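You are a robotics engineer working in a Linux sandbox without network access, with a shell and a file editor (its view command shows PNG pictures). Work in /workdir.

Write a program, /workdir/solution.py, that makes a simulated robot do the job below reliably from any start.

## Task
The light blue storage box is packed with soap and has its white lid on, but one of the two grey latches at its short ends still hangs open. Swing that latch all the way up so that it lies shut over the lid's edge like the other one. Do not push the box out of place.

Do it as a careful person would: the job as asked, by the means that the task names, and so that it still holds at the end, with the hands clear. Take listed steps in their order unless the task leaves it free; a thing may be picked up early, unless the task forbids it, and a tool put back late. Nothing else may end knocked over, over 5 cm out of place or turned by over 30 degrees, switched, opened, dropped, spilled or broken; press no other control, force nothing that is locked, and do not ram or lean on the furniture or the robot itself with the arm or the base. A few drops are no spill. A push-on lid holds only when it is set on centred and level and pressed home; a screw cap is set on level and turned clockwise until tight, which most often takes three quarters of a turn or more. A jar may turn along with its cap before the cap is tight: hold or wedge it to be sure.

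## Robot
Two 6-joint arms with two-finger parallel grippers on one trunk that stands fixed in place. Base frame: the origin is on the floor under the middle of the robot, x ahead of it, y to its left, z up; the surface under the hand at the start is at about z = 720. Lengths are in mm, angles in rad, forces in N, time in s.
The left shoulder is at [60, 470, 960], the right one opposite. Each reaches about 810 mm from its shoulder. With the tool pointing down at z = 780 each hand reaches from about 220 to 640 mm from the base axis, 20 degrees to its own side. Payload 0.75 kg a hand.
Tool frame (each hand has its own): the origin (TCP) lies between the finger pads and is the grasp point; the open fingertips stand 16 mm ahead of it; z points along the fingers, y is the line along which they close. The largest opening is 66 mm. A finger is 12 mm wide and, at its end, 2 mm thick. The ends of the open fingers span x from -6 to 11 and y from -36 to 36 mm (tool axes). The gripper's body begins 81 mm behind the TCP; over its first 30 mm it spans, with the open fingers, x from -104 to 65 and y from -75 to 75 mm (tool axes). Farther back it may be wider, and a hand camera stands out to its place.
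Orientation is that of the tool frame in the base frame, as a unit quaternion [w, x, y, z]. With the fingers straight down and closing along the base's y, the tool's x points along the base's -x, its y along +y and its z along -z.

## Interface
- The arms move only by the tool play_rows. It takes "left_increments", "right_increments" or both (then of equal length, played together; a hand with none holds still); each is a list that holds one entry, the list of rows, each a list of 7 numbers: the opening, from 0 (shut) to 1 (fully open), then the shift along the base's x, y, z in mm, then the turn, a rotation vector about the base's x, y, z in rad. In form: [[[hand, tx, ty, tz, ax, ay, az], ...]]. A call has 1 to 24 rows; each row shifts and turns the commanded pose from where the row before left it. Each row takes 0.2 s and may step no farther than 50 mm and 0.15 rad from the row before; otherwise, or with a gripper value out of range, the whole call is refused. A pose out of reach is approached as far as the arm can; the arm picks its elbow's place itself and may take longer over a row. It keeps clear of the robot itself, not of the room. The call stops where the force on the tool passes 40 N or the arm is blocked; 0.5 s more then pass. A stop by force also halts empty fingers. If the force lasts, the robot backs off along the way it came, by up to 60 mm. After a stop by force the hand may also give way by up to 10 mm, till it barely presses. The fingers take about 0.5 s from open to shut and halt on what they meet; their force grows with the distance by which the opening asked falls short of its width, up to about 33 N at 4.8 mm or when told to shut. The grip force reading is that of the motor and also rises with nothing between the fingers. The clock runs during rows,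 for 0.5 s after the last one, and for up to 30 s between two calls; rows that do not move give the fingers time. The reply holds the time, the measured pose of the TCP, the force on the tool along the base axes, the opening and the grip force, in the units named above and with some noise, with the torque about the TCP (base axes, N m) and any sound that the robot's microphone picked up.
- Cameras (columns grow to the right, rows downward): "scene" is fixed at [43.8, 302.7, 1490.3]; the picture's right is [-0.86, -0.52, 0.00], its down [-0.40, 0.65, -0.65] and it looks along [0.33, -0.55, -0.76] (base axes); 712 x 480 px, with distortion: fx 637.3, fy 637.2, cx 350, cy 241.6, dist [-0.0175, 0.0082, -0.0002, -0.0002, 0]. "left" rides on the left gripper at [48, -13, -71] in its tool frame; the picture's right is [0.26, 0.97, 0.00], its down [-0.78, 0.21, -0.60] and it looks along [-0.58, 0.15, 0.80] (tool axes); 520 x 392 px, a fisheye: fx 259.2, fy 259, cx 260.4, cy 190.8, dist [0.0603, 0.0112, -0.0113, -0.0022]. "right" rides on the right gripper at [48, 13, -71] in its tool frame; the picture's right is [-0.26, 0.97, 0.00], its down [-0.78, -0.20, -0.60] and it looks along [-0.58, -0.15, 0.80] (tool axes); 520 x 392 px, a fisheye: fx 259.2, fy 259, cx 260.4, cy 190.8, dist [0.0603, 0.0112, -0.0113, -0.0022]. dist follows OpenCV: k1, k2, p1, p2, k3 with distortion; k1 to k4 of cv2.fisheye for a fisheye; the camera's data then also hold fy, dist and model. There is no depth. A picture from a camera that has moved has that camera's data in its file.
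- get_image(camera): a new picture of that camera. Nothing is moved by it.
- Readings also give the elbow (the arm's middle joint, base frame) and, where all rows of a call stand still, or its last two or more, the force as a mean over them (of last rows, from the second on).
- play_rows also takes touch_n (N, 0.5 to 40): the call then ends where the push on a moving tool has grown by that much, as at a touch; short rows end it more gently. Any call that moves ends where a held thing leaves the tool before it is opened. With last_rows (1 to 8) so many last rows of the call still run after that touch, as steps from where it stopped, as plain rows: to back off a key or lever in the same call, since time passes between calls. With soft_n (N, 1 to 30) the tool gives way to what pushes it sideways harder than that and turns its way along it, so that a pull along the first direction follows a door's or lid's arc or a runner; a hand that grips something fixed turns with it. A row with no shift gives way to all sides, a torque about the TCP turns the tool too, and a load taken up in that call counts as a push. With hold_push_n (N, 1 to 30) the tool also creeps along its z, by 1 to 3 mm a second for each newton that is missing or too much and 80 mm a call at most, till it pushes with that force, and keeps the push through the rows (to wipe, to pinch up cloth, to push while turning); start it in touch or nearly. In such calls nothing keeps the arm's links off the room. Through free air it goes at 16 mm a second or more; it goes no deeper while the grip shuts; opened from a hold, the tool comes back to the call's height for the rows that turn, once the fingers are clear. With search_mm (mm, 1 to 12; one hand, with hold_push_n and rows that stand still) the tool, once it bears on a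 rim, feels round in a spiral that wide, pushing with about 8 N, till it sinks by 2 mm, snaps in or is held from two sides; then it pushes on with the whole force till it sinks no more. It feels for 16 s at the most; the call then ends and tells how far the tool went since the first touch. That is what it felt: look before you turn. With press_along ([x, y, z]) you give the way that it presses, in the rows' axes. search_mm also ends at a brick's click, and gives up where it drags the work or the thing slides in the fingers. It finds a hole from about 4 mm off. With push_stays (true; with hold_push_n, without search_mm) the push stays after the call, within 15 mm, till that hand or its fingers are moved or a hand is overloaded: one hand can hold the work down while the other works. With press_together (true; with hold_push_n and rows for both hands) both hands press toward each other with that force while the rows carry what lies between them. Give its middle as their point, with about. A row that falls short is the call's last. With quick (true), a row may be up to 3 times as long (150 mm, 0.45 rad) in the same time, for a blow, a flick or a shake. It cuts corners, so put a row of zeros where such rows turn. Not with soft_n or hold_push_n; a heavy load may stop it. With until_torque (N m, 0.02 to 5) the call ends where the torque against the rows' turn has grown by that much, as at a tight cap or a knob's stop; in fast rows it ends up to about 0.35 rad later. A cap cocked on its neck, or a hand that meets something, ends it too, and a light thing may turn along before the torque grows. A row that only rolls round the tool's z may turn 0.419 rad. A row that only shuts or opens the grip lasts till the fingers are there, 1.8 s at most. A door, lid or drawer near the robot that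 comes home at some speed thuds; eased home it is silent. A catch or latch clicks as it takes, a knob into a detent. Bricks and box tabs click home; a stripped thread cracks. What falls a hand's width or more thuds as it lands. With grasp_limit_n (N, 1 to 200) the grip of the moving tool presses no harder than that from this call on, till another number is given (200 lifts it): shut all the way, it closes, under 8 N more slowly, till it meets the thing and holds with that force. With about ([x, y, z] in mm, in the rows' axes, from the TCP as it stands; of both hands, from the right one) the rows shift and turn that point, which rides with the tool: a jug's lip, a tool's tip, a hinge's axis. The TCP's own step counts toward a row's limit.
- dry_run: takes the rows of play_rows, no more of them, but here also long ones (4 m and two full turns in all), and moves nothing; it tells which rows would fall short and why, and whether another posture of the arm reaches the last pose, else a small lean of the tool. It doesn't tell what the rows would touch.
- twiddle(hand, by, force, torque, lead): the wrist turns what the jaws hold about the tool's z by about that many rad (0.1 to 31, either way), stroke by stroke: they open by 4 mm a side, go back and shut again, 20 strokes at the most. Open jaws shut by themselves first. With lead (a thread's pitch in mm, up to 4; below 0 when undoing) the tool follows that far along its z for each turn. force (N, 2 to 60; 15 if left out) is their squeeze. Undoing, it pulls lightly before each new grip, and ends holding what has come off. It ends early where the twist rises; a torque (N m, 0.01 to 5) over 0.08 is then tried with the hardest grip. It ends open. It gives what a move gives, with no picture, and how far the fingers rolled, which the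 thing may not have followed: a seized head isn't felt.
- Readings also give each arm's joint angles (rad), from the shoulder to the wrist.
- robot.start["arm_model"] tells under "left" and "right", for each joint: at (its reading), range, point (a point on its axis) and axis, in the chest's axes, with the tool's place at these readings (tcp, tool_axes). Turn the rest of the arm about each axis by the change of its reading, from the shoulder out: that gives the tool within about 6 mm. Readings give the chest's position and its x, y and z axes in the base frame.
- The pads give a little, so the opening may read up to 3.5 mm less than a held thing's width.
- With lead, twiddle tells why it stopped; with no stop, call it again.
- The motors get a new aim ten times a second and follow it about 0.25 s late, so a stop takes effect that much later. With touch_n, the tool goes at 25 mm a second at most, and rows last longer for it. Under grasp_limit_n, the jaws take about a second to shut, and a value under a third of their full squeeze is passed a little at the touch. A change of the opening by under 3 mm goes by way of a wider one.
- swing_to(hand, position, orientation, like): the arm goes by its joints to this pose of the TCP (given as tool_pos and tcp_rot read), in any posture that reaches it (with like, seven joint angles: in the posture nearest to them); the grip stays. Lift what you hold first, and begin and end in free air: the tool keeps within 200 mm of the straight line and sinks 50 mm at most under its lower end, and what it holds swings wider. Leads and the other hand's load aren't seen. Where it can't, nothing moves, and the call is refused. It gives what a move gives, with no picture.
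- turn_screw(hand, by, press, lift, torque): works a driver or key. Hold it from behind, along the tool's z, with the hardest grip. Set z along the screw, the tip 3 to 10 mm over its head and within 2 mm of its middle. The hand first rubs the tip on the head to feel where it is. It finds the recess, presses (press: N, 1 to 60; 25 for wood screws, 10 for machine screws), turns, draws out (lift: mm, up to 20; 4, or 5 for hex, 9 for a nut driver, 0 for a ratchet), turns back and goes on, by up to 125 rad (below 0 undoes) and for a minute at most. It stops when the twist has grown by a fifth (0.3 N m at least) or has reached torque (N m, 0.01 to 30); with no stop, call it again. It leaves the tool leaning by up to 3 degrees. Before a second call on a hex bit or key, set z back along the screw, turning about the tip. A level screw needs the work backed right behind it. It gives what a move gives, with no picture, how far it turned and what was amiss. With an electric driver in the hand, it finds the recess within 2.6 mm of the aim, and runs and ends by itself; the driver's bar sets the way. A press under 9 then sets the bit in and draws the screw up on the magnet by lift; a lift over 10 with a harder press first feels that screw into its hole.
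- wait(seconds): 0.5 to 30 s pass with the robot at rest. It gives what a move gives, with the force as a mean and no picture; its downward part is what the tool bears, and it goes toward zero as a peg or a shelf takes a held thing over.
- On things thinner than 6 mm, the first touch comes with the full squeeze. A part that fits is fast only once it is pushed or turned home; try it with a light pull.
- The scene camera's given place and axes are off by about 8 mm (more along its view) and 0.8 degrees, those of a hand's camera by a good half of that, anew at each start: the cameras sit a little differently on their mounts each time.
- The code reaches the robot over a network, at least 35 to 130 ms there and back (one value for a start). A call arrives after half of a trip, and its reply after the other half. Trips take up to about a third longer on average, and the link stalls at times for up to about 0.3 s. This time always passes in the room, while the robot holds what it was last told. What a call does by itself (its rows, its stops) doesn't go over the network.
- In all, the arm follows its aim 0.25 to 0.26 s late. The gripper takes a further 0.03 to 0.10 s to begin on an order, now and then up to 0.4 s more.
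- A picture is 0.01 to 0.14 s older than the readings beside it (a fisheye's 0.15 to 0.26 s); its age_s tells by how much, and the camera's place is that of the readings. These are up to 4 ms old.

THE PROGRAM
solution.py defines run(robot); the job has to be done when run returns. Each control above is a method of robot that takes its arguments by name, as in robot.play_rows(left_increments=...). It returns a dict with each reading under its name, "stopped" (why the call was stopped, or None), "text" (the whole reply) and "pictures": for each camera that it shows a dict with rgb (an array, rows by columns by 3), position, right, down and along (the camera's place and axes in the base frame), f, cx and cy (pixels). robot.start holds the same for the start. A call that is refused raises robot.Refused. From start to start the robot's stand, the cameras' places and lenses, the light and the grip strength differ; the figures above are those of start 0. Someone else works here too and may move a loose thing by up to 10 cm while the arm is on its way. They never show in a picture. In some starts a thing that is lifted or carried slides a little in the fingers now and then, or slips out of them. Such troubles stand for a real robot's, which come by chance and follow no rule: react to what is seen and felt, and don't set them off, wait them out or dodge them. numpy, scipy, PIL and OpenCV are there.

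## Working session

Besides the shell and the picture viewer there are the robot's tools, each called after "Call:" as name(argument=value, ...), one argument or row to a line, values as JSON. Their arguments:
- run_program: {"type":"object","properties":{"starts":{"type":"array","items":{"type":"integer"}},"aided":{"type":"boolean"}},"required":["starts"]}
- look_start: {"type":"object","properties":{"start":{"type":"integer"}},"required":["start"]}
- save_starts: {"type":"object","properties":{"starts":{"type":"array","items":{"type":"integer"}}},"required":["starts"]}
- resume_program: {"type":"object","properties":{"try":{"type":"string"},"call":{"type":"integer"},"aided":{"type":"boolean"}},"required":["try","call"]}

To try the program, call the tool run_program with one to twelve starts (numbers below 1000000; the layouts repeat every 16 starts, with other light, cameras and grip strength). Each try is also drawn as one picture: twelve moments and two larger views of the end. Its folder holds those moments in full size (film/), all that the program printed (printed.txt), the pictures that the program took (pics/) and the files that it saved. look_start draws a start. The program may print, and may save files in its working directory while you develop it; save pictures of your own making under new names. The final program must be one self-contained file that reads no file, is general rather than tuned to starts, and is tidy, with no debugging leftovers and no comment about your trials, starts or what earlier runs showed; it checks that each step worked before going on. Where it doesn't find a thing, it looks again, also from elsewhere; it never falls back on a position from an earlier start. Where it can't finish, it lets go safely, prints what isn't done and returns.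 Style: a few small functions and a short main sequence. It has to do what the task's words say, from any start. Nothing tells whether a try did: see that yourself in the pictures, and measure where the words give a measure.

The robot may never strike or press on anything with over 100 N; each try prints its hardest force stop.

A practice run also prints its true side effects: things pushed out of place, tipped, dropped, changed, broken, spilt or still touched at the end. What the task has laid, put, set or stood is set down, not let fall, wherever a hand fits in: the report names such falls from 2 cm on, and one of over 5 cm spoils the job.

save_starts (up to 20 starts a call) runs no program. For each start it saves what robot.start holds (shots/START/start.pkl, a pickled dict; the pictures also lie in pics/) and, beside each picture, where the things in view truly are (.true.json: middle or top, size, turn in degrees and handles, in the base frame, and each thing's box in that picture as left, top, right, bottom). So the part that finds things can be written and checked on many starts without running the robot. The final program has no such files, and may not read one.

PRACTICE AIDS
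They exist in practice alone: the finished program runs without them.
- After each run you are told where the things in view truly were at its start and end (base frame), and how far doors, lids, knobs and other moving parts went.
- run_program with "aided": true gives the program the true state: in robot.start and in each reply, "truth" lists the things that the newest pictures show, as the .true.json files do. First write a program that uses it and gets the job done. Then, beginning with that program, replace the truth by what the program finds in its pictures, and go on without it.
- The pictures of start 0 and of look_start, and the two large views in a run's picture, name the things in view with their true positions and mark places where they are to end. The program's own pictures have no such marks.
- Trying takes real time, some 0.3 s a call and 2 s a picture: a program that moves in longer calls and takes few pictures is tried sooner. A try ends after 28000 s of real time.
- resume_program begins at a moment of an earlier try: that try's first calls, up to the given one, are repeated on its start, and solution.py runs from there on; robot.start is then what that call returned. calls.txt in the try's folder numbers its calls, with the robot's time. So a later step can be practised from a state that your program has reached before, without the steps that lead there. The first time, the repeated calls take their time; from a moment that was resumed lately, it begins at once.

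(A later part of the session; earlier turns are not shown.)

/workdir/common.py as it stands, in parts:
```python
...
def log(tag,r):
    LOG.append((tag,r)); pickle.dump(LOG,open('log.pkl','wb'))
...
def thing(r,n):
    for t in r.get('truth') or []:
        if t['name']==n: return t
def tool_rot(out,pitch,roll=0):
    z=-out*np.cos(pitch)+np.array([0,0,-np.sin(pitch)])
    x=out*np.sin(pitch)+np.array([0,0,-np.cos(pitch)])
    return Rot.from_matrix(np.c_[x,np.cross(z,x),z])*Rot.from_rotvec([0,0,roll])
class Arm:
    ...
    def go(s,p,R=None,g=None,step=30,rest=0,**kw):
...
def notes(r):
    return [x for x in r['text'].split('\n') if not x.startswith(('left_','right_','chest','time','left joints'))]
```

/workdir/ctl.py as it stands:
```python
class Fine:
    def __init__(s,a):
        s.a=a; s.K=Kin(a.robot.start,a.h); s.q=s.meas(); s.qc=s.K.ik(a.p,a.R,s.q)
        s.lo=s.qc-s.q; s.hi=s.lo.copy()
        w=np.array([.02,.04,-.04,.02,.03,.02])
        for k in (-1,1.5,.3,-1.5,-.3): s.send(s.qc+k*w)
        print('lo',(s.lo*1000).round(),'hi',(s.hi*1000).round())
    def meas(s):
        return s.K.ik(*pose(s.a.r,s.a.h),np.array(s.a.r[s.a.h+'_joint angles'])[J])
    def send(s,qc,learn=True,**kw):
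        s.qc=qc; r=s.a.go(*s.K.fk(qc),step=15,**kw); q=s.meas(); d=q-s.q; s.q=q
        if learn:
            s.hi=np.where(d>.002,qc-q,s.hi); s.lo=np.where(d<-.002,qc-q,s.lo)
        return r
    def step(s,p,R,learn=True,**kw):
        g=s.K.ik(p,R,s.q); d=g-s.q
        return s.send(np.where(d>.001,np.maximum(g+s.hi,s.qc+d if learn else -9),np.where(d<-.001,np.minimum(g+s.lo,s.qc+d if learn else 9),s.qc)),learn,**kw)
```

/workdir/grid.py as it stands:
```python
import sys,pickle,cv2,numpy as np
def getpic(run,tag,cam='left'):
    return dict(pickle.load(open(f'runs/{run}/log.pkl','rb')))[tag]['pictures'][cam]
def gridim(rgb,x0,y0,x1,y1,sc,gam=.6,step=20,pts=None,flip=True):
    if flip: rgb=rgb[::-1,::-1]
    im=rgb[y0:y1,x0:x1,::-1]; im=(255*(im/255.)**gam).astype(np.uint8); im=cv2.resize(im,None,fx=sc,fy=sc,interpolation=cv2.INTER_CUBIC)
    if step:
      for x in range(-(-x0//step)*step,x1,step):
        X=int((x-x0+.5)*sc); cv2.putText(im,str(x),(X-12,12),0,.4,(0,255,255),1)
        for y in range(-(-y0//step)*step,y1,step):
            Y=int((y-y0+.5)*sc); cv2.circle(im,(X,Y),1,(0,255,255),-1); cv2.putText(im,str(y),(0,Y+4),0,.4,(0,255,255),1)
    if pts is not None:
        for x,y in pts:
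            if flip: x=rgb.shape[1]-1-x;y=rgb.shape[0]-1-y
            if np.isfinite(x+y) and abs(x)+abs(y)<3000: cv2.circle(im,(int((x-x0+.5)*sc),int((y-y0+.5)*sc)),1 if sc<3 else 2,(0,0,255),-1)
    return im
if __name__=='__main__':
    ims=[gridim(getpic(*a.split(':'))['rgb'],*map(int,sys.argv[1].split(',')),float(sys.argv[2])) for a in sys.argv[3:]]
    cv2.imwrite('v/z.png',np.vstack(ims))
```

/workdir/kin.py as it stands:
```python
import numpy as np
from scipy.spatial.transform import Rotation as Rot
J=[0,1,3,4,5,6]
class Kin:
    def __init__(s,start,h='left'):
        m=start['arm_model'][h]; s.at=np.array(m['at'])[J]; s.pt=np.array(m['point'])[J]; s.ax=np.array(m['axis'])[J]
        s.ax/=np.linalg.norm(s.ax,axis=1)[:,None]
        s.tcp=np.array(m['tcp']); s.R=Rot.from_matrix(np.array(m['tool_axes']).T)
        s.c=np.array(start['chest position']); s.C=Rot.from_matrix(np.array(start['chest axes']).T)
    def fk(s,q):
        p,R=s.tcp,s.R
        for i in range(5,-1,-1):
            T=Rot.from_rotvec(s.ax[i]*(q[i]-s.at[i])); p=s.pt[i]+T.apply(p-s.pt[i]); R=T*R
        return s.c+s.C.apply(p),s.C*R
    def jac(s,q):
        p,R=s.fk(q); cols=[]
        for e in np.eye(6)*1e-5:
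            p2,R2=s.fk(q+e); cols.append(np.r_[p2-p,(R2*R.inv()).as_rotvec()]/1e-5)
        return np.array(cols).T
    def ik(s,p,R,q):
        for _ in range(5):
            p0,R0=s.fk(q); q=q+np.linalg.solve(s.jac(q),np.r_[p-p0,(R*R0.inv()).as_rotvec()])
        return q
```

Call:
run_program(
  starts=[0,4,8,9],
  aided=true,
)

```text
start 0: the program ran to its end; ended at 68 s after 104 calls; force stops 0; side effects: none; picture: runs/007_start0/film.png
truly, at the start (base frame, mm): blue box right latch middle [331.0, -29.0, 831.0], turned to 168.0 degrees (shut 0.0, open 168.0); box lid middle [397.0, -170.0, 870.0], turned 115.0 degrees; lid carry handle middle [420.0, -159.0, 877.0], turned to -0.0 degrees (shut 0.0, open 90.0); storage box middle [397.0, -170.0, 795.0], turned 115.0 degrees; blue box left latch middle [466.0, -318.0, 860.0], turned to 0.0 degrees (shut 0.0, open 168.0); clear plastic bag middle [557.0, 178.0, 755.0]; soap pack middle [545.0, 5.0, 740.0], turned 80.0 degrees; bare soap bar middle [589.0, 166.0, 764.0], turned 160.0 degrees; bare soap bar middle [589.0, 165.0, 735.0], turned 159.0 degrees; soap pack middle [595.0, -53.0, 770.0], turned 68.0 degrees; soap pack middle [579.0, -142.0, 772.0], turned 160.0 degrees; soap pack middle [615.0, 39.0, 734.0], turned 96.0 degrees; soap pack middle [555.0, -125.0, 737.0], turned 91.0 degrees; soap pack middle [300.0, 400.0, 736.0], turned 90.0 degrees; soap pack middle [571.0, -266.0, 742.0], turned 103.0 degrees; soap pack middle [624.0, -95.0, 734.0], turned 94.0 degrees
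truly, at the end (base frame, mm): blue box right latch middle [331.0, -29.0, 831.0], turned to 168.0 degrees (shut 0.0, open 168.0); box lid middle [397.0, -170.0, 870.0], turned 115.0 degrees; lid carry handle middle [420.0, -159.0, 877.0], turned to -0.0 degrees (shut 0.0, open 90.0); storage box middle [397.0, -170.0, 795.0], turned 115.0 degrees; soap pack middle [545.0, 5.0, 740.0], turned 80.0 degrees; blue box left latch middle [466.0, -318.0, 860.0], turned to 0.0 degrees (shut 0.0, open 168.0); clear plastic bag middle [557.0, 178.0, 755.0]; soap pack middle [595.0, -53.0, 770.0], turned 68.0 degrees; soap pack middle [555.0, -125.0, 737.0], turned 91.0 degrees; bare soap bar middle [589.0, 166.0, 764.0], turned 160.0 degrees; soap pack middle [615.0, 39.0, 734.0], turned 96.0 degrees; soap pack middle [579.0, -142.0, 772.0], turned 160.0 degrees; bare soap bar middle [589.0, 165.0, 735.0], turned 159.0 degrees; soap pack middle [624.0, -95.0, 734.0], turned 94.0 degrees; soap pack middle [300.0, 400.0, 736.0], turned 90.0 degrees; soap pack middle [571.0, -266.0, 742.0], turned 103.0 degrees
truly, parts that move: blue box right latch turns from 0 (shut) to 168 (open) degrees: 168 at the start, 168 to 168 on the way, 168 at the end; lid carry handle turns from 0 (shut) to 90 (open) degrees: -0 at the start, -0 to -0 on the way, -0 at the end; blue box left latch turns from 0 (shut) to 168 (open) degrees: 0 at the start, 0 to 0 on the way, 0 at the end
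swing t 6.1 err [ -0.   -0.8 -15.9] [2.  1.  0.1] [1.009, 0.161, 0.0, 2.402, -0.168, -0.82, 1.665] []

start 4: the program ran to its end; ended at 76 s after 104 calls; force stops 0; side effects: none; picture: runs/007_start4/film.png
truly, at the start (base frame, mm): blue box right latch middle [431.0, -29.0, 831.0], turned to 168.0 degrees (shut 0.0, open 168.0); box lid middle [497.0, -170.0, 870.0], turned 115.0 degrees; lid carry handle middle [520.0, -159.0, 877.0], turned to -0.0 degrees (shut 0.0, open 90.0); storage box middle [497.0, -170.0, 795.0], turned 115.0 degrees; blue box left latch middle [566.0, -318.0, 860.0], turned to 0.0 degrees (shut 0.0, open 168.0); soap pack middle [400.0, 400.0, 736.0], turned 90.0 degrees; soap pack middle [645.0, 5.0, 740.0], turned 80.0 degrees; clear plastic bag middle [657.0, 178.0, 755.0]; bare soap bar middle [689.0, 166.0, 764.0], turned 160.0 degrees; bare soap bar middle [689.0, 165.0, 735.0], turned 159.0 degrees; soap pack middle [695.0, -53.0, 770.0], turned 67.0 degrees; soap pack middle [715.0, 39.0, 734.0], turned 96.0 degrees; soap pack middle [679.0, -142.0, 772.0], turned 160.0 degrees
truly, at the end (base frame, mm): blue box right latch middle [431.0, -29.0, 831.0], turned to 168.0 degrees (shut 0.0, open 168.0); box lid middle [497.0, -170.0, 870.0], turned 115.0 degrees; storage box middle [497.0, -170.0, 795.0], turned 115.0 degrees; lid carry handle middle [520.0, -159.0, 877.0], turned to -0.0 degrees (shut 0.0, open 90.0); soap pack middle [645.0, 5.0, 740.0], turned 80.0 degrees; soap pack middle [655.0, -125.0, 737.0], turned 91.0 degrees; soap pack middle [695.0, -53.0, 770.0], turned 67.0 degrees; clear plastic bag middle [657.0, 178.0, 755.0]; blue box left latch middle [566.0, -318.0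, 860.0], turned to 0.0 degrees (shut 0.0, open 168.0); soap pack middle [679.0, -142.0, 772.0], turned 160.0 degrees; bare soap bar middle [689.0, 166.0, 764.0], turned 160.0 degrees; soap pack middle [715.0, 39.0, 734.0], turned 96.0 degrees; bare soap bar middle [689.0, 165.0, 735.0], turned 159.0 degrees; soap pack middle [724.0, -95.0, 734.0], turned 94.0 degrees; soap pack middle [400.0, 400.0, 736.0], turned 90.0 degrees; soap pack middle [671.0, -267.0, 742.0], turned 103.0 degrees
truly, parts that move: blue box right latch turns from 0 (shut) to 168 (open) degrees: 168 at the start, 168 to 168 on the way, 168 at the end; lid carry handle turns from 0 (shut) to 90 (open) degrees: -0 at the start, -0 to -0 on the way, -0 at the end; blue box left latch turns from 0 (shut) to 168 (open) degrees: 0 at the start, 0 to 0 on the way, 0 at the end
swing t 6.5 err [  0.1  -1.3 -20.6] [ 2.   1.8 -0. ] [0.752, 0.314, 0.0, 2.157, -0.553, -0.78, 1.922] []

start 8: the program ran to its end; ended at 73 s after 104 calls; force stops 0; side effects: none; picture: runs/007_start8/film.png
truly, at the start (base frame, mm): blue box right latch middle [381.0, -29.0, 831.0], turned to 168.0 degrees (shut 0.0, open 168.0); box lid middle [447.0, -170.0, 870.0], turned 115.0 degrees; lid carry handle middle [470.0, -159.0, 877.0], turned to -0.0 degrees (shut 0.0, open 90.0); storage box middle [447.0, -170.0, 795.0], turned 115.0 degrees; blue box left latch middle [516.0, -318.0, 860.0], turned to 0.0 degrees (shut 0.0, open 168.0); soap pack middle [629.0, -142.0, 772.0], turned 160.0 degrees; soap pack middle [605.0, -125.0, 737.0], turned 91.0 degrees; soap pack middle [645.0, -53.0, 770.0], turned 67.0 degrees; soap pack middle [595.0, 5.0, 740.0], turned 80.0 degrees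; soap pack middle [621.0, -267.0, 742.0], turned 103.0 degrees
truly, at the end (base frame, mm): blue box right latch middle [381.0, -29.0, 831.0], turned to 168.0 degrees (shut 0.0, open 168.0); box lid middle [447.0, -170.0, 870.0], turned 115.0 degrees; lid carry handle middle [470.0, -159.0, 877.0], turned to -0.0 degrees (shut 0.0, open 90.0); storage box middle [447.0, -170.0, 795.0], turned 115.0 degrees; soap pack middle [595.0, 5.0, 740.0], turned 80.0 degrees; clear plastic bag middle [607.0, 178.0, 755.0]; blue box left latch middle [516.0, -318.0, 860.0], turned to 0.0 degrees (shut 0.0, open 168.0); soap pack middle [605.0, -125.0, 737.0], turned 91.0 degrees; soap pack middle [645.0, -53.0, 770.0], turned 67.0 degrees; bare soap bar middle [639.0, 166.0, 764.0], turned 160.0 degrees; soap pack middle [629.0, -142.0, 772.0], turned 160.0 degrees; soap pack middle [665.0, 39.0, 734.0], turned 96.0 degrees; bare soap bar middle [639.0, 165.0, 735.0], turned 159.0 degrees; soap pack middle [674.0, -95.0, 734.0], turned 94.0 degrees; soap pack middle [350.0, 400.0, 736.0], turned 90.0 degrees; soap pack middle [621.0, -267.0, 742.0], turned 103.0 degrees
truly, parts that move: blue box right latch turns from 0 (shut) to 168 (open) degrees: 168 at the start, 168 to 168 on the way, 168 at the end; lid carry handle turns from 0 (shut) to 90 (open) degrees: -0 at the start, -0 to -0 on the way, -0 at the end; blue box left latch turns from 0 (shut) to 168 (open) degrees: 0 at the start, 0 to 0 on the way, 0 at the end
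swing t 6.3 err [  0.1  -0.4 -19.1] [2.2 1.5 0. ] [0.864, 0.232, 0.0, 2.292, -0.377, -0.798, 1.796] []

start 9: the program ran to its end; ended at 71 s after 104 calls; force stops 0; side effects: none; picture: runs/007_start9/film.png
truly, at the start (base frame, mm): blue box right latch middle [331.0, -29.0, 831.0], turned to 168.0 degrees (shut 0.0, open 168.0); box lid middle [397.0, -170.0, 870.0], turned 115.0 degrees; lid carry handle middle [420.0, -159.0, 877.0], turned to -0.0 degrees (shut 0.0, open 90.0); storage box middle [397.0, -170.0, 795.0], turned 115.0 degrees; blue box left latch middle [466.0, -318.0, 860.0], turned to 0.0 degrees (shut 0.0, open 168.0); clear plastic bag middle [557.0, 178.0, 755.0]; soap pack middle [545.0, 5.0, 740.0], turned 80.0 degrees; bare soap bar middle [589.0, 166.0, 764.0], turned 160.0 degrees; soap pack middle [579.0, -142.0, 772.0], turned 160.0 degrees; soap pack middle [595.0, -53.0, 770.0], turned 67.0 degrees; bare soap bar middle [589.0, 165.0, 735.0], turned 159.0 degrees; soap pack middle [555.0, -125.0, 737.0], turned 91.0 degrees; soap pack middle [615.0, 39.0, 734.0], turned 96.0 degrees; soap pack middle [300.0, 400.0, 736.0], turned 90.0 degrees; soap pack middle [624.0, -95.0, 734.0], turned 94.0 degrees
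truly, at the end (base frame, mm): blue box right latch middle [331.0, -29.0, 831.0], turned to 168.0 degrees (shut 0.0, open 168.0); box lid middle [397.0, -170.0, 870.0], turned 115.0 degrees; lid carry handle middle [420.0, -159.0, 877.0], turned to -0.0 degrees (shut 0.0, open 90.0); storage box middle [397.0, -170.0, 795.0], turned 115.0 degrees; soap pack middle [545.0, 5.0, 740.0], turned 80.0 degrees; blue box left latch middle [466.0, -318.0, 860.0], turned to 0.0 degrees (shut 0.0, open 168.0); clear plastic bag middle [557.0, 178.0, 755.0]; soap pack middle [595.0, -53.0, 770.0], turned 67.0 degrees; bare soap bar middle [589.0, 166.0, 764.0], turned 160.0 degrees; soap pack middle [555.0, -125.0, 737.0], turned 91.0 degrees; bare soap bar middle [589.0, 165.0, 735.0], turned 159.0 degrees; soap pack middle [615.0, 39.0, 734.0], turned 96.0 degrees; soap pack middle [579.0, -142.0, 772.0], turned 160.0 degrees; soap pack middle [624.0, -95.0, 734.0], turned 94.0 degrees; soap pack middle [300.0, 400.0, 736.0], turned 90.0 degrees; twin soap pack middle [713.0, 1.0, 751.0], turned 56.0 degrees
truly, parts that move: blue box right latch turns from 0 (shut) to 168 (open) degrees: 168 at the start, 168 to 168 on the way, 168 at the end; lid carry handle turns from 0 (shut) to 90 (open) degrees: -0 at the start, -0 to -0 on the way, -0 at the end; blue box left latch turns from 0 (shut) to 168 (open) degrees: 0 at the start, 0 to 0 on the way, 0 at the end
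swing t 6.2 err [ -0.5  -0.7 -16. ] [ 2.2  0.9 -0.1] [1.009, 0.157, 0.0, 2.402, -0.173, -0.813, 1.665] []
```

```bash
cd /workdir; cat > pl.py <<'E'
import numpy as np,cv2
rows=[]
for s in (0,4,8,9):
    D=np.load(f'runs/007_start{s}/id.npy')*1000; ims=[]
    for j in range(6):
        im=np.full((260,260,3),255,np.uint8); x=D[:,0,j]-D[0,0,j]; y=D[:,0,j]-D[:,1,j]
        off=-25 if j==1 else 0
        for g in range(-60,40,10): cv2.line(im,(0,int(130-(g-off)*4.5)),(260,int(130-(g-off)*4.5)),(220,)*3); cv2.putText(im,str(g),(0,int(130-(g-off)*4.5)),0,.35,(0,0,0))
        pts=np.c_[135+x/abs(x).max()*110,130-(y-off)*4.5].astype(np.int32)
        cv2.polylines(im,[pts],False,(200,0,0),1,cv2.LINE_AA); [cv2.circle(im,tuple(p),2,(0,0,255),-1) for p in pts]
        ims.append(im)
    rows.append(np.hstack(ims))
cv2.imwrite('v/z.png',np.vstack(rows))
E
python3 pl.py
```

```text
(no output)
```

View /workdir/v/z.png

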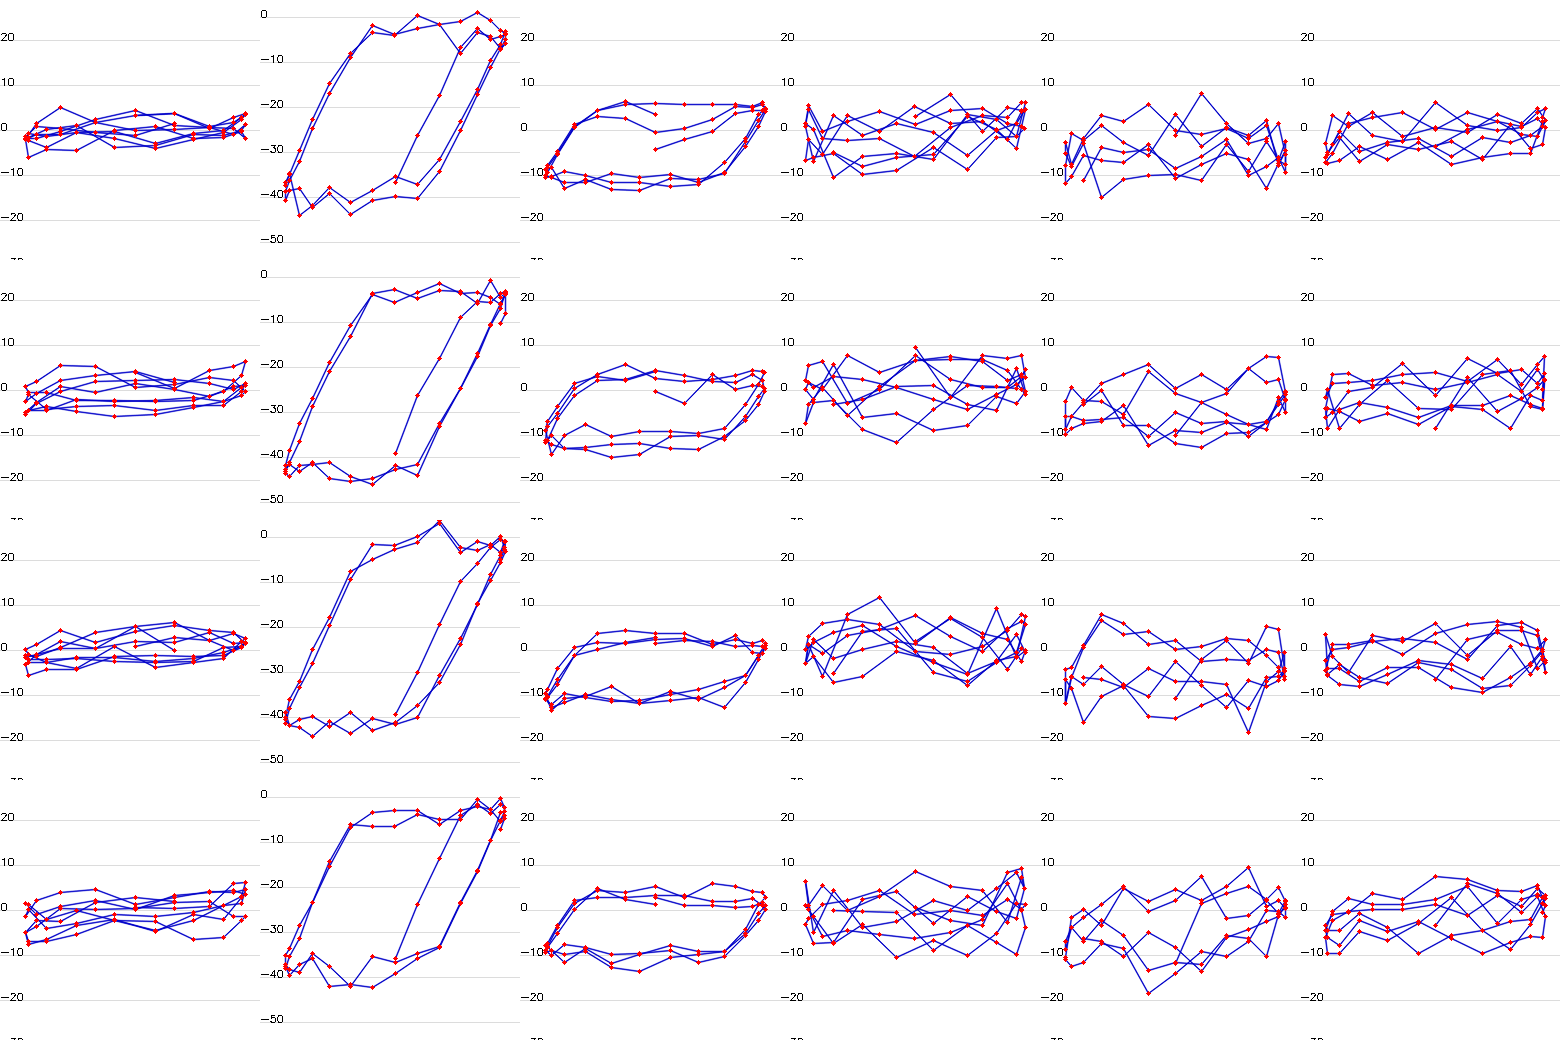

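```bash
cd /workdir; python3 -c "
from grid import *
rows=[]
for s in (0,4,8,9):
    L=dict(pickle.load(open(f'runs/007_start{s}/log.pkl','rb')))
    rows.append(np.hstack([cv2.resize(L[t]['pictures']['left']['rgb'][::-1,::-1,::-1],None,fx=.75,fy=.75,interpolation=cv2.INTER_AREA) for t in ['top','0','g','d']]))
cv2.imwrite('v/z.png',np.vstack(rows))
"
```

```text
(no output)
```

View /workdir/v/z.png

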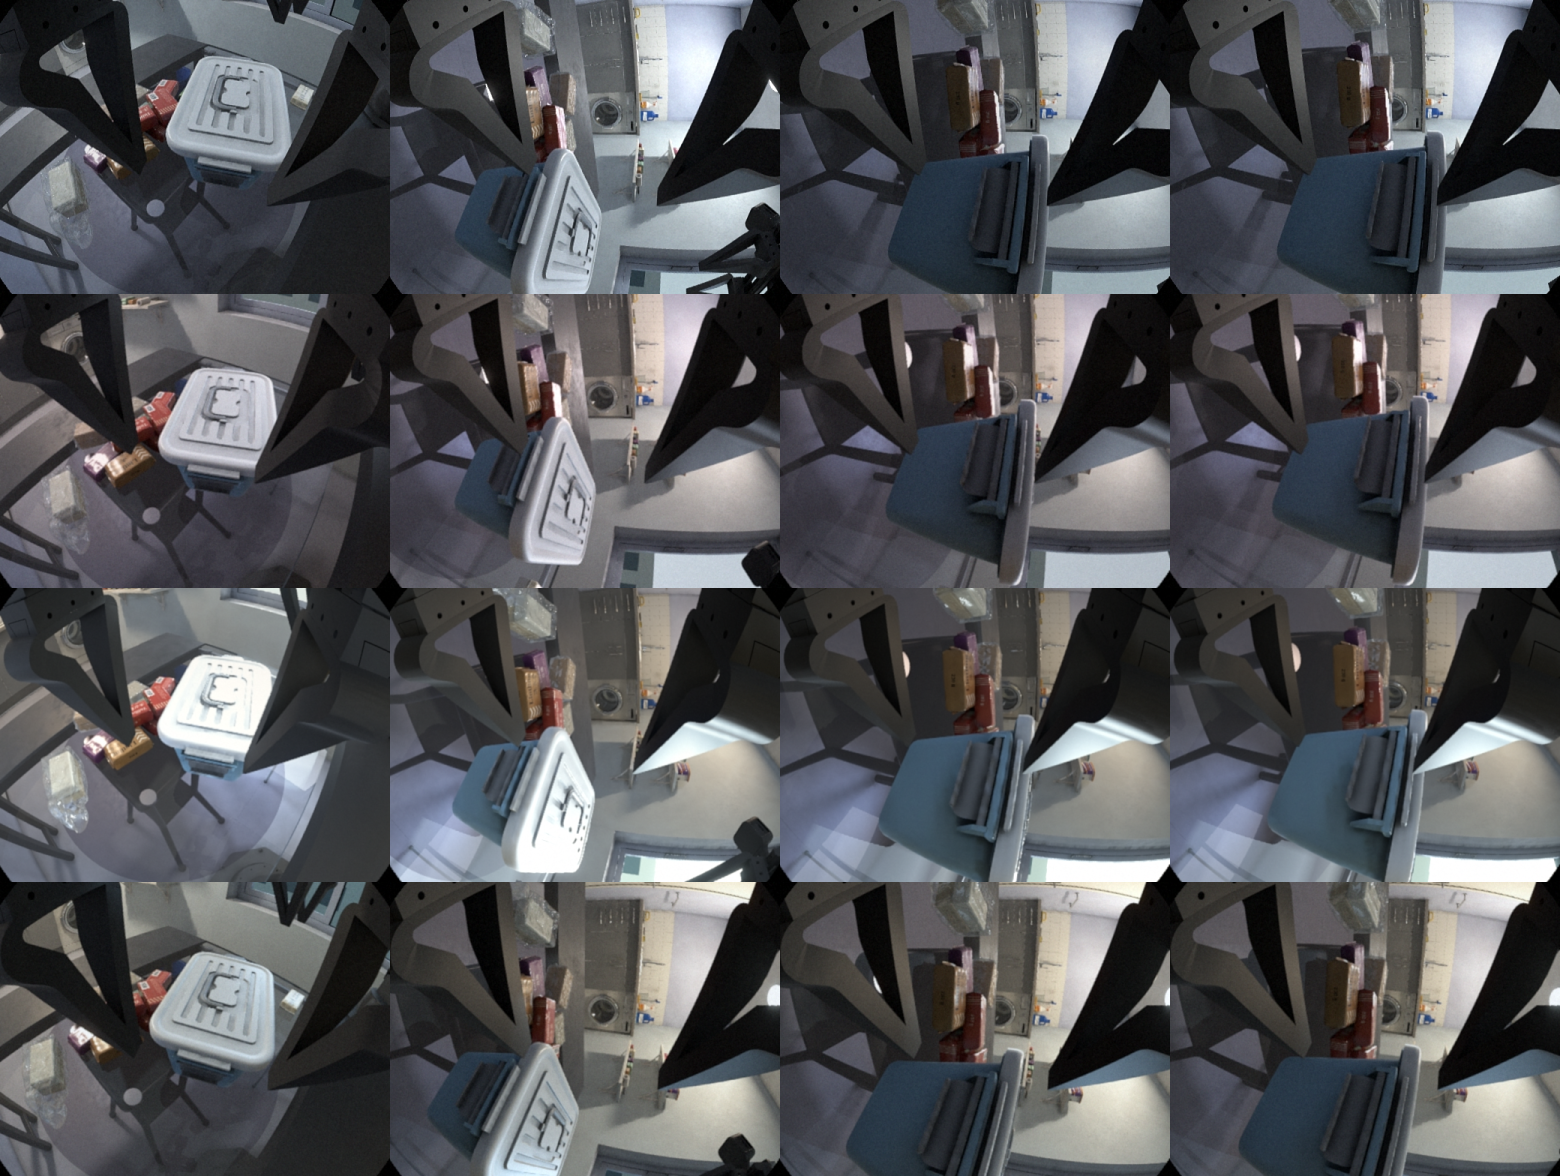

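```bash
cd /workdir; python3 -c "
from grid import *
rows=[]
for run,ts in [('007_start0',['0','d']),('007_start4',['0','d']),('007_start8',['0','d']),('006_start5',['s12','end'])]:
    L=dict(pickle.load(open(f'runs/{run}/log.pkl','rb'))); ims=[]
    for t in ts:
        l=np.log(cv2.GaussianBlur(L[t]['pictures']['left']['rgb'][::-1,::-1].astype(np.float32),(0,0),1)+6)
        b=l[...,1]-l[...,0]
        ims+= [np.clip(90+b*350,0,255)[100:,:390],np.clip((l.mean(2)-2.6)*100,0,255)[100:,:390]]
    rows.append(np.hstack(ims))
cv2.imwrite('v/z.png',np.vstack(rows).astype(np.uint8))
"
```

```text
(no output)
```

View /workdir/v/z.png

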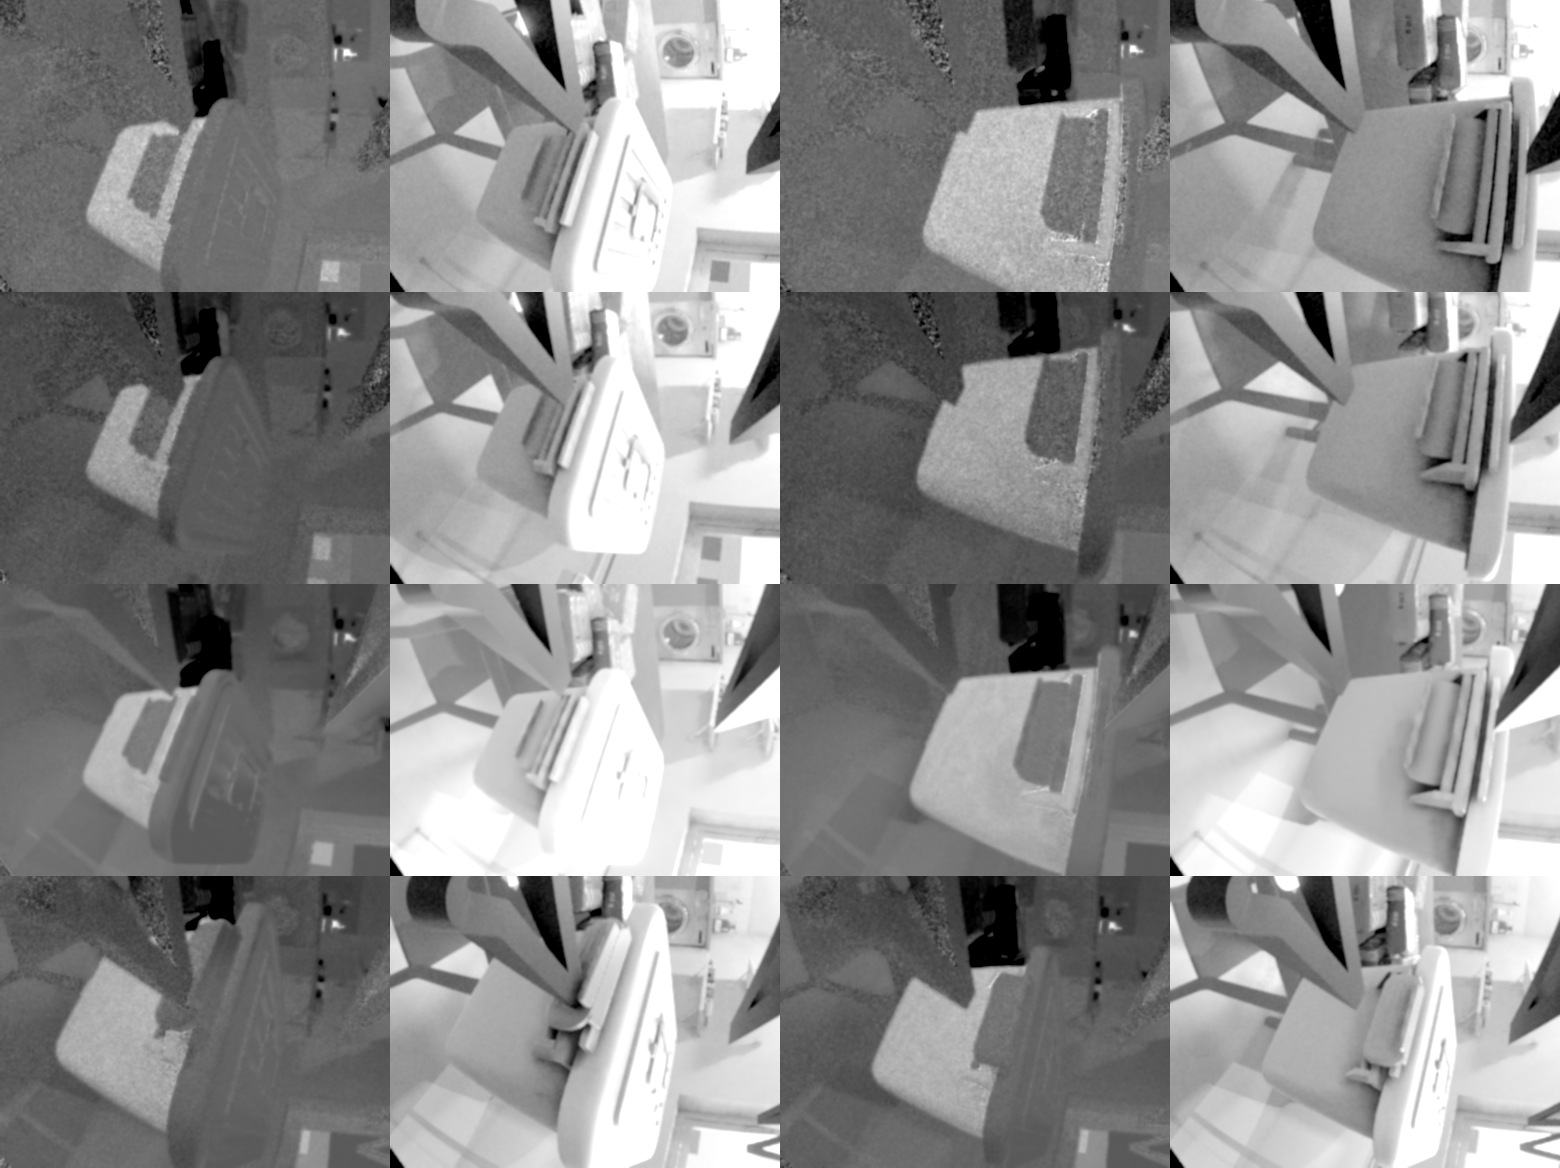

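```bash
cd /workdir; grep -n -E " (14\.[67]|30\.[23]|31\.[89]|26\.[89]) " runs/006_start5/calls.txt; cat > main.py <<'E'
def run(robot):
    np.set_printoptions(suppress=True)
    y=np.radians(115); out=np.array([np.cos(y),np.sin(y),0]); up=np.array([0,0,1.]); side=np.cross(up,out)
    P=np.array([380,-27,846.]); a=Arm(robot); log('start',robot.start); print(list(robot.start))
    TIP=np.array([0,33,16.])
    def shot(tag,scene=False):
        r=robot.get_image(camera='left'); r['last']=a.r; log(tag,r); print(tag,notes(a.r),thing(r,'blue box right latch'))
    a.go(a.p+out*40)
    for i,(u,v,z,yaw,pitch) in enumerate([(45,0,-35,0,8),(45,0,-35,15,8),(45,0,-10,15,8),(45,0,20,15,8),(50,0,60,15,8),(30,-30,40,15,12),(90,0,80,15,8),(50,-30,0,30,8),(35,-50,-20,45,8),(35,-50,20,45,12),(45,-40,-50,25,3),(45,20,-30,10,8),(35,40,-20,0,8),(40,40,20,0,8)]):
        R=tool_rot(Rot.from_rotvec([0,0,-np.radians(yaw)]).apply(out),np.radians(pitch),-np.pi/2)
        a.go(P+out*u+up*z+side*v-R.apply(TIP),R,rest=2); shot(f'v{i}')
E
cat common.py kin.py ctl.py main.py > solution.py
```

```text
16:16 14.6 s play_rows
17:17 14.7 s get_image
42:42 26.8 s play_rows
43:43 26.9 s get_image
50:50 30.2 s play_rows
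51:51 30.2 s get_image
54:54 31.8 s play_rows
55:55 31.9 s get_image
```

Call:
resume_program(
  try="006_start5",
  call=16,
  aided=true,
)

```text
start 5: the program ran to its end; ended at 36 s after 29 calls; force stops 0; side effects: none; picture: runs/008_start5/film.png
truly, at the start (base frame, mm): blue box right latch middle [381.0, -29.0, 831.0], turned to 168.0 degrees (shut 0.0, open 168.0); box lid middle [447.0, -170.0, 870.0], turned 115.0 degrees; lid carry handle middle [470.0, -159.0, 877.0], turned to -0.0 degrees (shut 0.0, open 90.0); storage box middle [447.0, -170.0, 795.0], turned 115.0 degrees; blue box left latch middle [516.0, -318.0, 860.0], turned to 0.0 degrees (shut 0.0, open 168.0); soap pack middle [629.0, -142.0, 772.0], turned 160.0 degrees; soap pack middle [605.0, -125.0, 737.0], turned 91.0 degrees; clear plastic bag middle [607.0, 178.0, 755.0]; soap pack middle [621.0, -267.0, 742.0], turned 103.0 degrees; soap pack middle [350.0, 400.0, 736.0], turned 90.0 degrees; bare soap bar middle [639.0, 166.0, 764.0], turned 160.0 degrees; soap pack middle [645.0, -53.0, 770.0], turned 67.0 degrees; bare soap bar middle [639.0, 165.0, 735.0], turned 159.0 degrees; soap pack middle [595.0, 5.0, 740.0], turned 80.0 degrees; soap pack middle [674.0, -95.0, 734.0], turned 94.0 degrees; soap pack middle [702.0, -212.0, 737.0], turned 114.0 degrees
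truly, at the end (base frame, mm): blue box right latch middle [381.0, -29.0, 831.0], turned to 168.0 degrees (shut 0.0, open 168.0); box lid middle [447.0, -170.0, 870.0], turned 115.0 degrees; lid carry handle middle [470.0, -159.0, 877.0], turned to -0.0 degrees (shut 0.0, open 90.0); storage box middle [447.0, -170.0, 795.0], turned 115.0 degrees; blue box left latch middle [516.0, -318.0, 860.0], turned to 0.0 degrees (shut 0.0, open 168.0); soap pack middle [629.0, -142.0, 772.0], turned 160.0 degrees; soap pack middle [605.0, -125.0, 737.0], turned 91.0 degrees; soap pack middle [595.0, 5.0, 740.0], turned 80.0 degrees; soap pack middle [621.0, -267.0, 742.0], turned 103.0 degrees; soap pack middle [645.0, -53.0, 770.0], turned 67.0 degrees; clear plastic bag middle [607.0, 178.0, 755.0]; soap pack middle [674.0, -95.0, 734.0], turned 94.0 degrees; soap pack middle [702.0, -212.0, 737.0], turned 114.0 degrees; soap pack middle [350.0, -490.0, 735.0], turned 90.0 degrees; soap pack middle [665.0, 39.0, 734.0], turned 96.0 degrees; bare soap bar middle [639.0, 166.0, 764.0], turned 160.0 degrees
truly, parts that move: blue box right latch turns from 0 (shut) to 168 (open) degrees: 168 at the start, 168 to 168 on the way, 168 at the end; lid carry handle turns from 0 (shut) to 90 (open) degrees: -0 at the start, -0 to -0 on the way, -0 at the end; blue box left latch turns from 0 (shut) to 168 (open) degrees: 0 at the start, 0 to 0 on the way, 0 at the end
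': 'blue box right latch', 'centre': [381.0, -29.0, 831.0], 'handles': [[383.0, -32.0, 821.0]], 'moves': 'turns', 'axis': [-0.91, -0.42, 0.0], 'pivot': [380.0, -27.0, 846.0], 'now': 168.0, 'shut_open': [0.0, 168.0]}
v4 [] {'name': 'blue box right latch', 'centre': [381.0, -29.0, 831.0], 'handles': [[383.0, -32.0, 821.0]], 'moves': 'turns', 'axis': [-0.91, -0.42, 0.0], 'pivot': [380.0, -27.0, 846.0], 'now': 168.0, 'shut_open': [0.0, 168.0]}
v5 [] {'name': 'blue box right latch', 'centre': [381.0, -29.0, 831.0], 'handles': [[383.0, -32.0, 821.0]], 'moves': 'turns', 'axis': [-0.91, -0.42, 0.0], 'pivot': [380.0, -27.0, 846.0], 'now': 168.0, 'shut_open': [0.0, 168.0]}
v6 [] {'name': 'blue box right latch', 'centre': [381.0, -29.0, 831.0], 'handles': [[383.0, -32.0, 821.0]], 'moves': 'turns', 'axis': [-0.91, -0.42, 0.0], 'pivot': [380.0, -27.0, 846.0], 'now': 168.0, 'shut_open': [0.0, 168.0]}
v7 [] {'name': 'blue box right latch', 'centre': [381.0, -29.0, 831.0], 'handles': [[383.0, -32.0, 821.0]], 'moves': 'turns', 'axis': [-0.91, -0.42, 0.0], 'pivot': [380.0, -27.0, 846.0], 'now': 168.0, 'shut_open': [0.0, 168.0]}
v8 [] {'name': 'blue box right latch', 'centre': [381.0, -29.0, 831.0], 'handles': [[383.0, -32.0, 821.0]], 'moves': 'turns', 'axis': [-0.91, -0.42, 0.0], 'pivot': [380.0, -27.0, 846.0], 'now': 168.0, 'shut_open': [0.0, 168.0]}
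v9 [] {'name': 'blue box right latch', 'centre': [381.0, -29.0, 831.0], 'handles': [[383.0, -32.0, 821.0]], 'moves': 'turns', 'axis': [-0.91, -0.42, 0.0], 'pivot': [380.0, -27.0, 846.0], 'now': 168.0, 'shut_open': [0.0, 168.0]}
v10 [] {'name': 'blue box right latch', 'centre': [381.0, -29.0, 831.0], 'handles': [[383.0, -32.0, 821.0]], 'moves': 'turns', 'axis': [-0.91, -0.42, 0.0], 'pivot': [380.0, -27.0, 846.0], 'now': 168.0, 'shut_open': [0.0, 168.0]}
v11 [] {'name': 'blue box right latch', 'centre': [381.0, -29.0, 831.0], 'handles': [[383.0, -32.0, 821.0]], 'moves': 'turns', 'axis': [-0.91, -0.42, 0.0], 'pivot': [380.0, -27.0, 846.0], 'now': 168.0, 'shut_open': [0.0, 168.0]}
v12 [] {'name': 'blue box right latch', 'centre': [381.0, -29.0, 831.0], 'handles': [[383.0, -32.0, 821.0]], 'moves': 'turns', 'axis': [-0.91, -0.42, 0.0], 'pivot': [380.0, -27.0, 846.0], 'now': 168.0, 'shut_open': [0.0, 168.0]}
v13 [] {'name': 'blue box right latch', 'centre': [381.0, -29.0, 831.0], 'handles': [[383.0, -32.0, 821.0]], 'moves': 'turns', 'axis': [-0.91, -0.42, 0.0], 'pivot': [380.0, -27.0, 846.0], 'now': 168.0, 'shut_open': [0.0, 168.0]}
```

Call:
resume_program(
  try="006_start5",
  call=42,
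  aided=true,
)

```text
start 5: the program ran to its end; ended at 48 s after 29 calls; force stops 0; side effects: none; picture: runs/009_start5/film.png
truly, at the start (base frame, mm): blue box right latch middle [381.0, -29.0, 831.0], turned to 168.0 degrees (shut 0.0, open 168.0); box lid middle [447.0, -170.0, 870.0], turned 115.0 degrees; lid carry handle middle [470.0, -159.0, 877.0], turned to -0.0 degrees (shut 0.0, open 90.0); storage box middle [447.0, -170.0, 795.0], turned 115.0 degrees; blue box left latch middle [516.0, -318.0, 860.0], turned to 0.0 degrees (shut 0.0, open 168.0); soap pack middle [629.0, -142.0, 772.0], turned 160.0 degrees; soap pack middle [605.0, -125.0, 737.0], turned 91.0 degrees; clear plastic bag middle [607.0, 178.0, 755.0]; soap pack middle [621.0, -267.0, 742.0], turned 103.0 degrees; soap pack middle [350.0, 400.0, 736.0], turned 90.0 degrees; bare soap bar middle [639.0, 166.0, 764.0], turned 160.0 degrees; soap pack middle [645.0, -53.0, 770.0], turned 67.0 degrees; bare soap bar middle [639.0, 165.0, 735.0], turned 159.0 degrees; soap pack middle [595.0, 5.0, 740.0], turned 80.0 degrees; soap pack middle [674.0, -95.0, 734.0], turned 94.0 degrees; soap pack middle [702.0, -212.0, 737.0], turned 114.0 degrees
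truly, at the end (base frame, mm): blue box right latch middle [374.0, -15.0, 849.0], turned to 59.4 degrees (shut 0.0, open 168.0); box lid middle [447.0, -171.0, 870.0], turned 115.0 degrees; lid carry handle middle [470.0, -160.0, 877.0], turned to -0.0 degrees (shut 0.0, open 90.0); storage box middle [447.0, -171.0, 795.0], turned 115.0 degrees; blue box left latch middle [516.0, -318.0, 860.0], turned to 0.0 degrees (shut 0.0, open 168.0); soap pack middle [629.0, -142.0, 772.0], turned 160.0 degrees; soap pack middle [605.0, -125.0, 737.0], turned 91.0 degrees; soap pack middle [595.0, 5.0, 740.0], turned 80.0 degrees; soap pack middle [621.0, -267.0, 742.0], turned 103.0 degrees; soap pack middle [645.0, -53.0, 770.0], turned 67.0 degrees; soap pack middle [674.0, -95.0, 734.0], turned 94.0 degrees; clear plastic bag middle [607.0, 178.0, 755.0]; soap pack middle [702.0, -212.0, 737.0], turned 114.0 degrees; soap pack middle [350.0, -490.0, 735.0], turned 90.0 degrees; bare soap bar middle [639.0, 166.0, 764.0], turned 160.0 degrees; soap pack middle [665.0, 39.0, 734.0], turned 96.0 degrees
truly, parts that move: blue box right latch turns from 0 (shut) to 168 (open) degrees: 168 at the start, 59.4 to 168 on the way, 59.4 at the end; lid carry handle turns from 0 (shut) to 90 (open) degrees: -0 at the start, -0 to -0 on the way, -0 at the end; blue box left latch turns from 0 (shut) to 168 (open) degrees: 0 at the start, 0 to 0 on the way, 0 at the end
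, 168.0]}
v3 [] {'name': 'blue box right latch', 'centre': [374.0, -15.0, 849.0], 'handles': [[369.0, -4.0, 848.0]], 'moves': 'turns', 'axis': [-0.91, -0.42, 0.0], 'pivot': [380.0, -28.0, 846.0], 'now': 59.4, 'shut_open': [0.0, 168.0]}
v4 [] {'name': 'blue box right latch', 'centre': [374.0, -15.0, 849.0], 'handles': [[369.0, -4.0, 848.0]], 'moves': 'turns', 'axis': [-0.91, -0.42, 0.0], 'pivot': [380.0, -28.0, 846.0], 'now': 59.4, 'shut_open': [0.0, 168.0]}
v5 [] {'name': 'blue box right latch', 'centre': [374.0, -15.0, 849.0], 'handles': [[369.0, -4.0, 848.0]], 'moves': 'turns', 'axis': [-0.91, -0.42, 0.0], 'pivot': [380.0, -28.0, 846.0], 'now': 59.4, 'shut_open': [0.0, 168.0]}
v6 [] {'name': 'blue box right latch', 'centre': [374.0, -15.0, 849.0], 'handles': [[369.0, -4.0, 848.0]], 'moves': 'turns', 'axis': [-0.91, -0.42, 0.0], 'pivot': [380.0, -28.0, 846.0], 'now': 59.4, 'shut_open': [0.0, 168.0]}
v7 [] {'name': 'blue box right latch', 'centre': [374.0, -15.0, 849.0], 'handles': [[369.0, -4.0, 848.0]], 'moves': 'turns', 'axis': [-0.91, -0.42, 0.0], 'pivot': [380.0, -28.0, 846.0], 'now': 59.4, 'shut_open': [0.0, 168.0]}
v8 [] {'name': 'blue box right latch', 'centre': [374.0, -15.0, 849.0], 'handles': [[369.0, -4.0, 848.0]], 'moves': 'turns', 'axis': [-0.91, -0.42, 0.0], 'pivot': [380.0, -28.0, 846.0], 'now': 59.4, 'shut_open': [0.0, 168.0]}
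v9 [] {'name': 'blue box right latch', 'centre': [374.0, -15.0, 849.0], 'handles': [[369.0, -4.0, 848.0]], 'moves': 'turns', 'axis': [-0.91, -0.42, 0.0], 'pivot': [380.0, -28.0, 846.0], 'now': 59.4, 'shut_open': [0.0, 168.0]}
v10 [] {'name': 'blue box right latch', 'centre': [374.0, -15.0, 849.0], 'handles': [[369.0, -4.0, 848.0]], 'moves': 'turns', 'axis': [-0.91, -0.42, 0.0], 'pivot': [380.0, -28.0, 846.0], 'now': 59.4, 'shut_open': [0.0, 168.0]}
v11 [] {'name': 'blue box right latch', 'centre': [374.0, -15.0, 849.0], 'handles': [[369.0, -4.0, 848.0]], 'moves': 'turns', 'axis': [-0.91, -0.42, 0.0], 'pivot': [380.0, -28.0, 846.0], 'now': 59.4, 'shut_open': [0.0, 168.0]}
v12 [] {'name': 'blue box right latch', 'centre': [374.0, -15.0, 849.0], 'handles': [[369.0, -4.0, 848.0]], 'moves': 'turns', 'axis': [-0.91, -0.42, 0.0], 'pivot': [380.0, -28.0, 846.0], 'now': 59.4, 'shut_open': [0.0, 168.0]}
v13 [] {'name': 'blue box right latch', 'centre': [374.0, -15.0, 849.0], 'handles': [[369.0, -4.0, 848.0]], 'moves': 'turns', 'axis': [-0.91, -0.42, 0.0], 'pivot': [380.0, -28.0, 846.0], 'now': 59.4, 'shut_open': [0.0, 168.0]}
```

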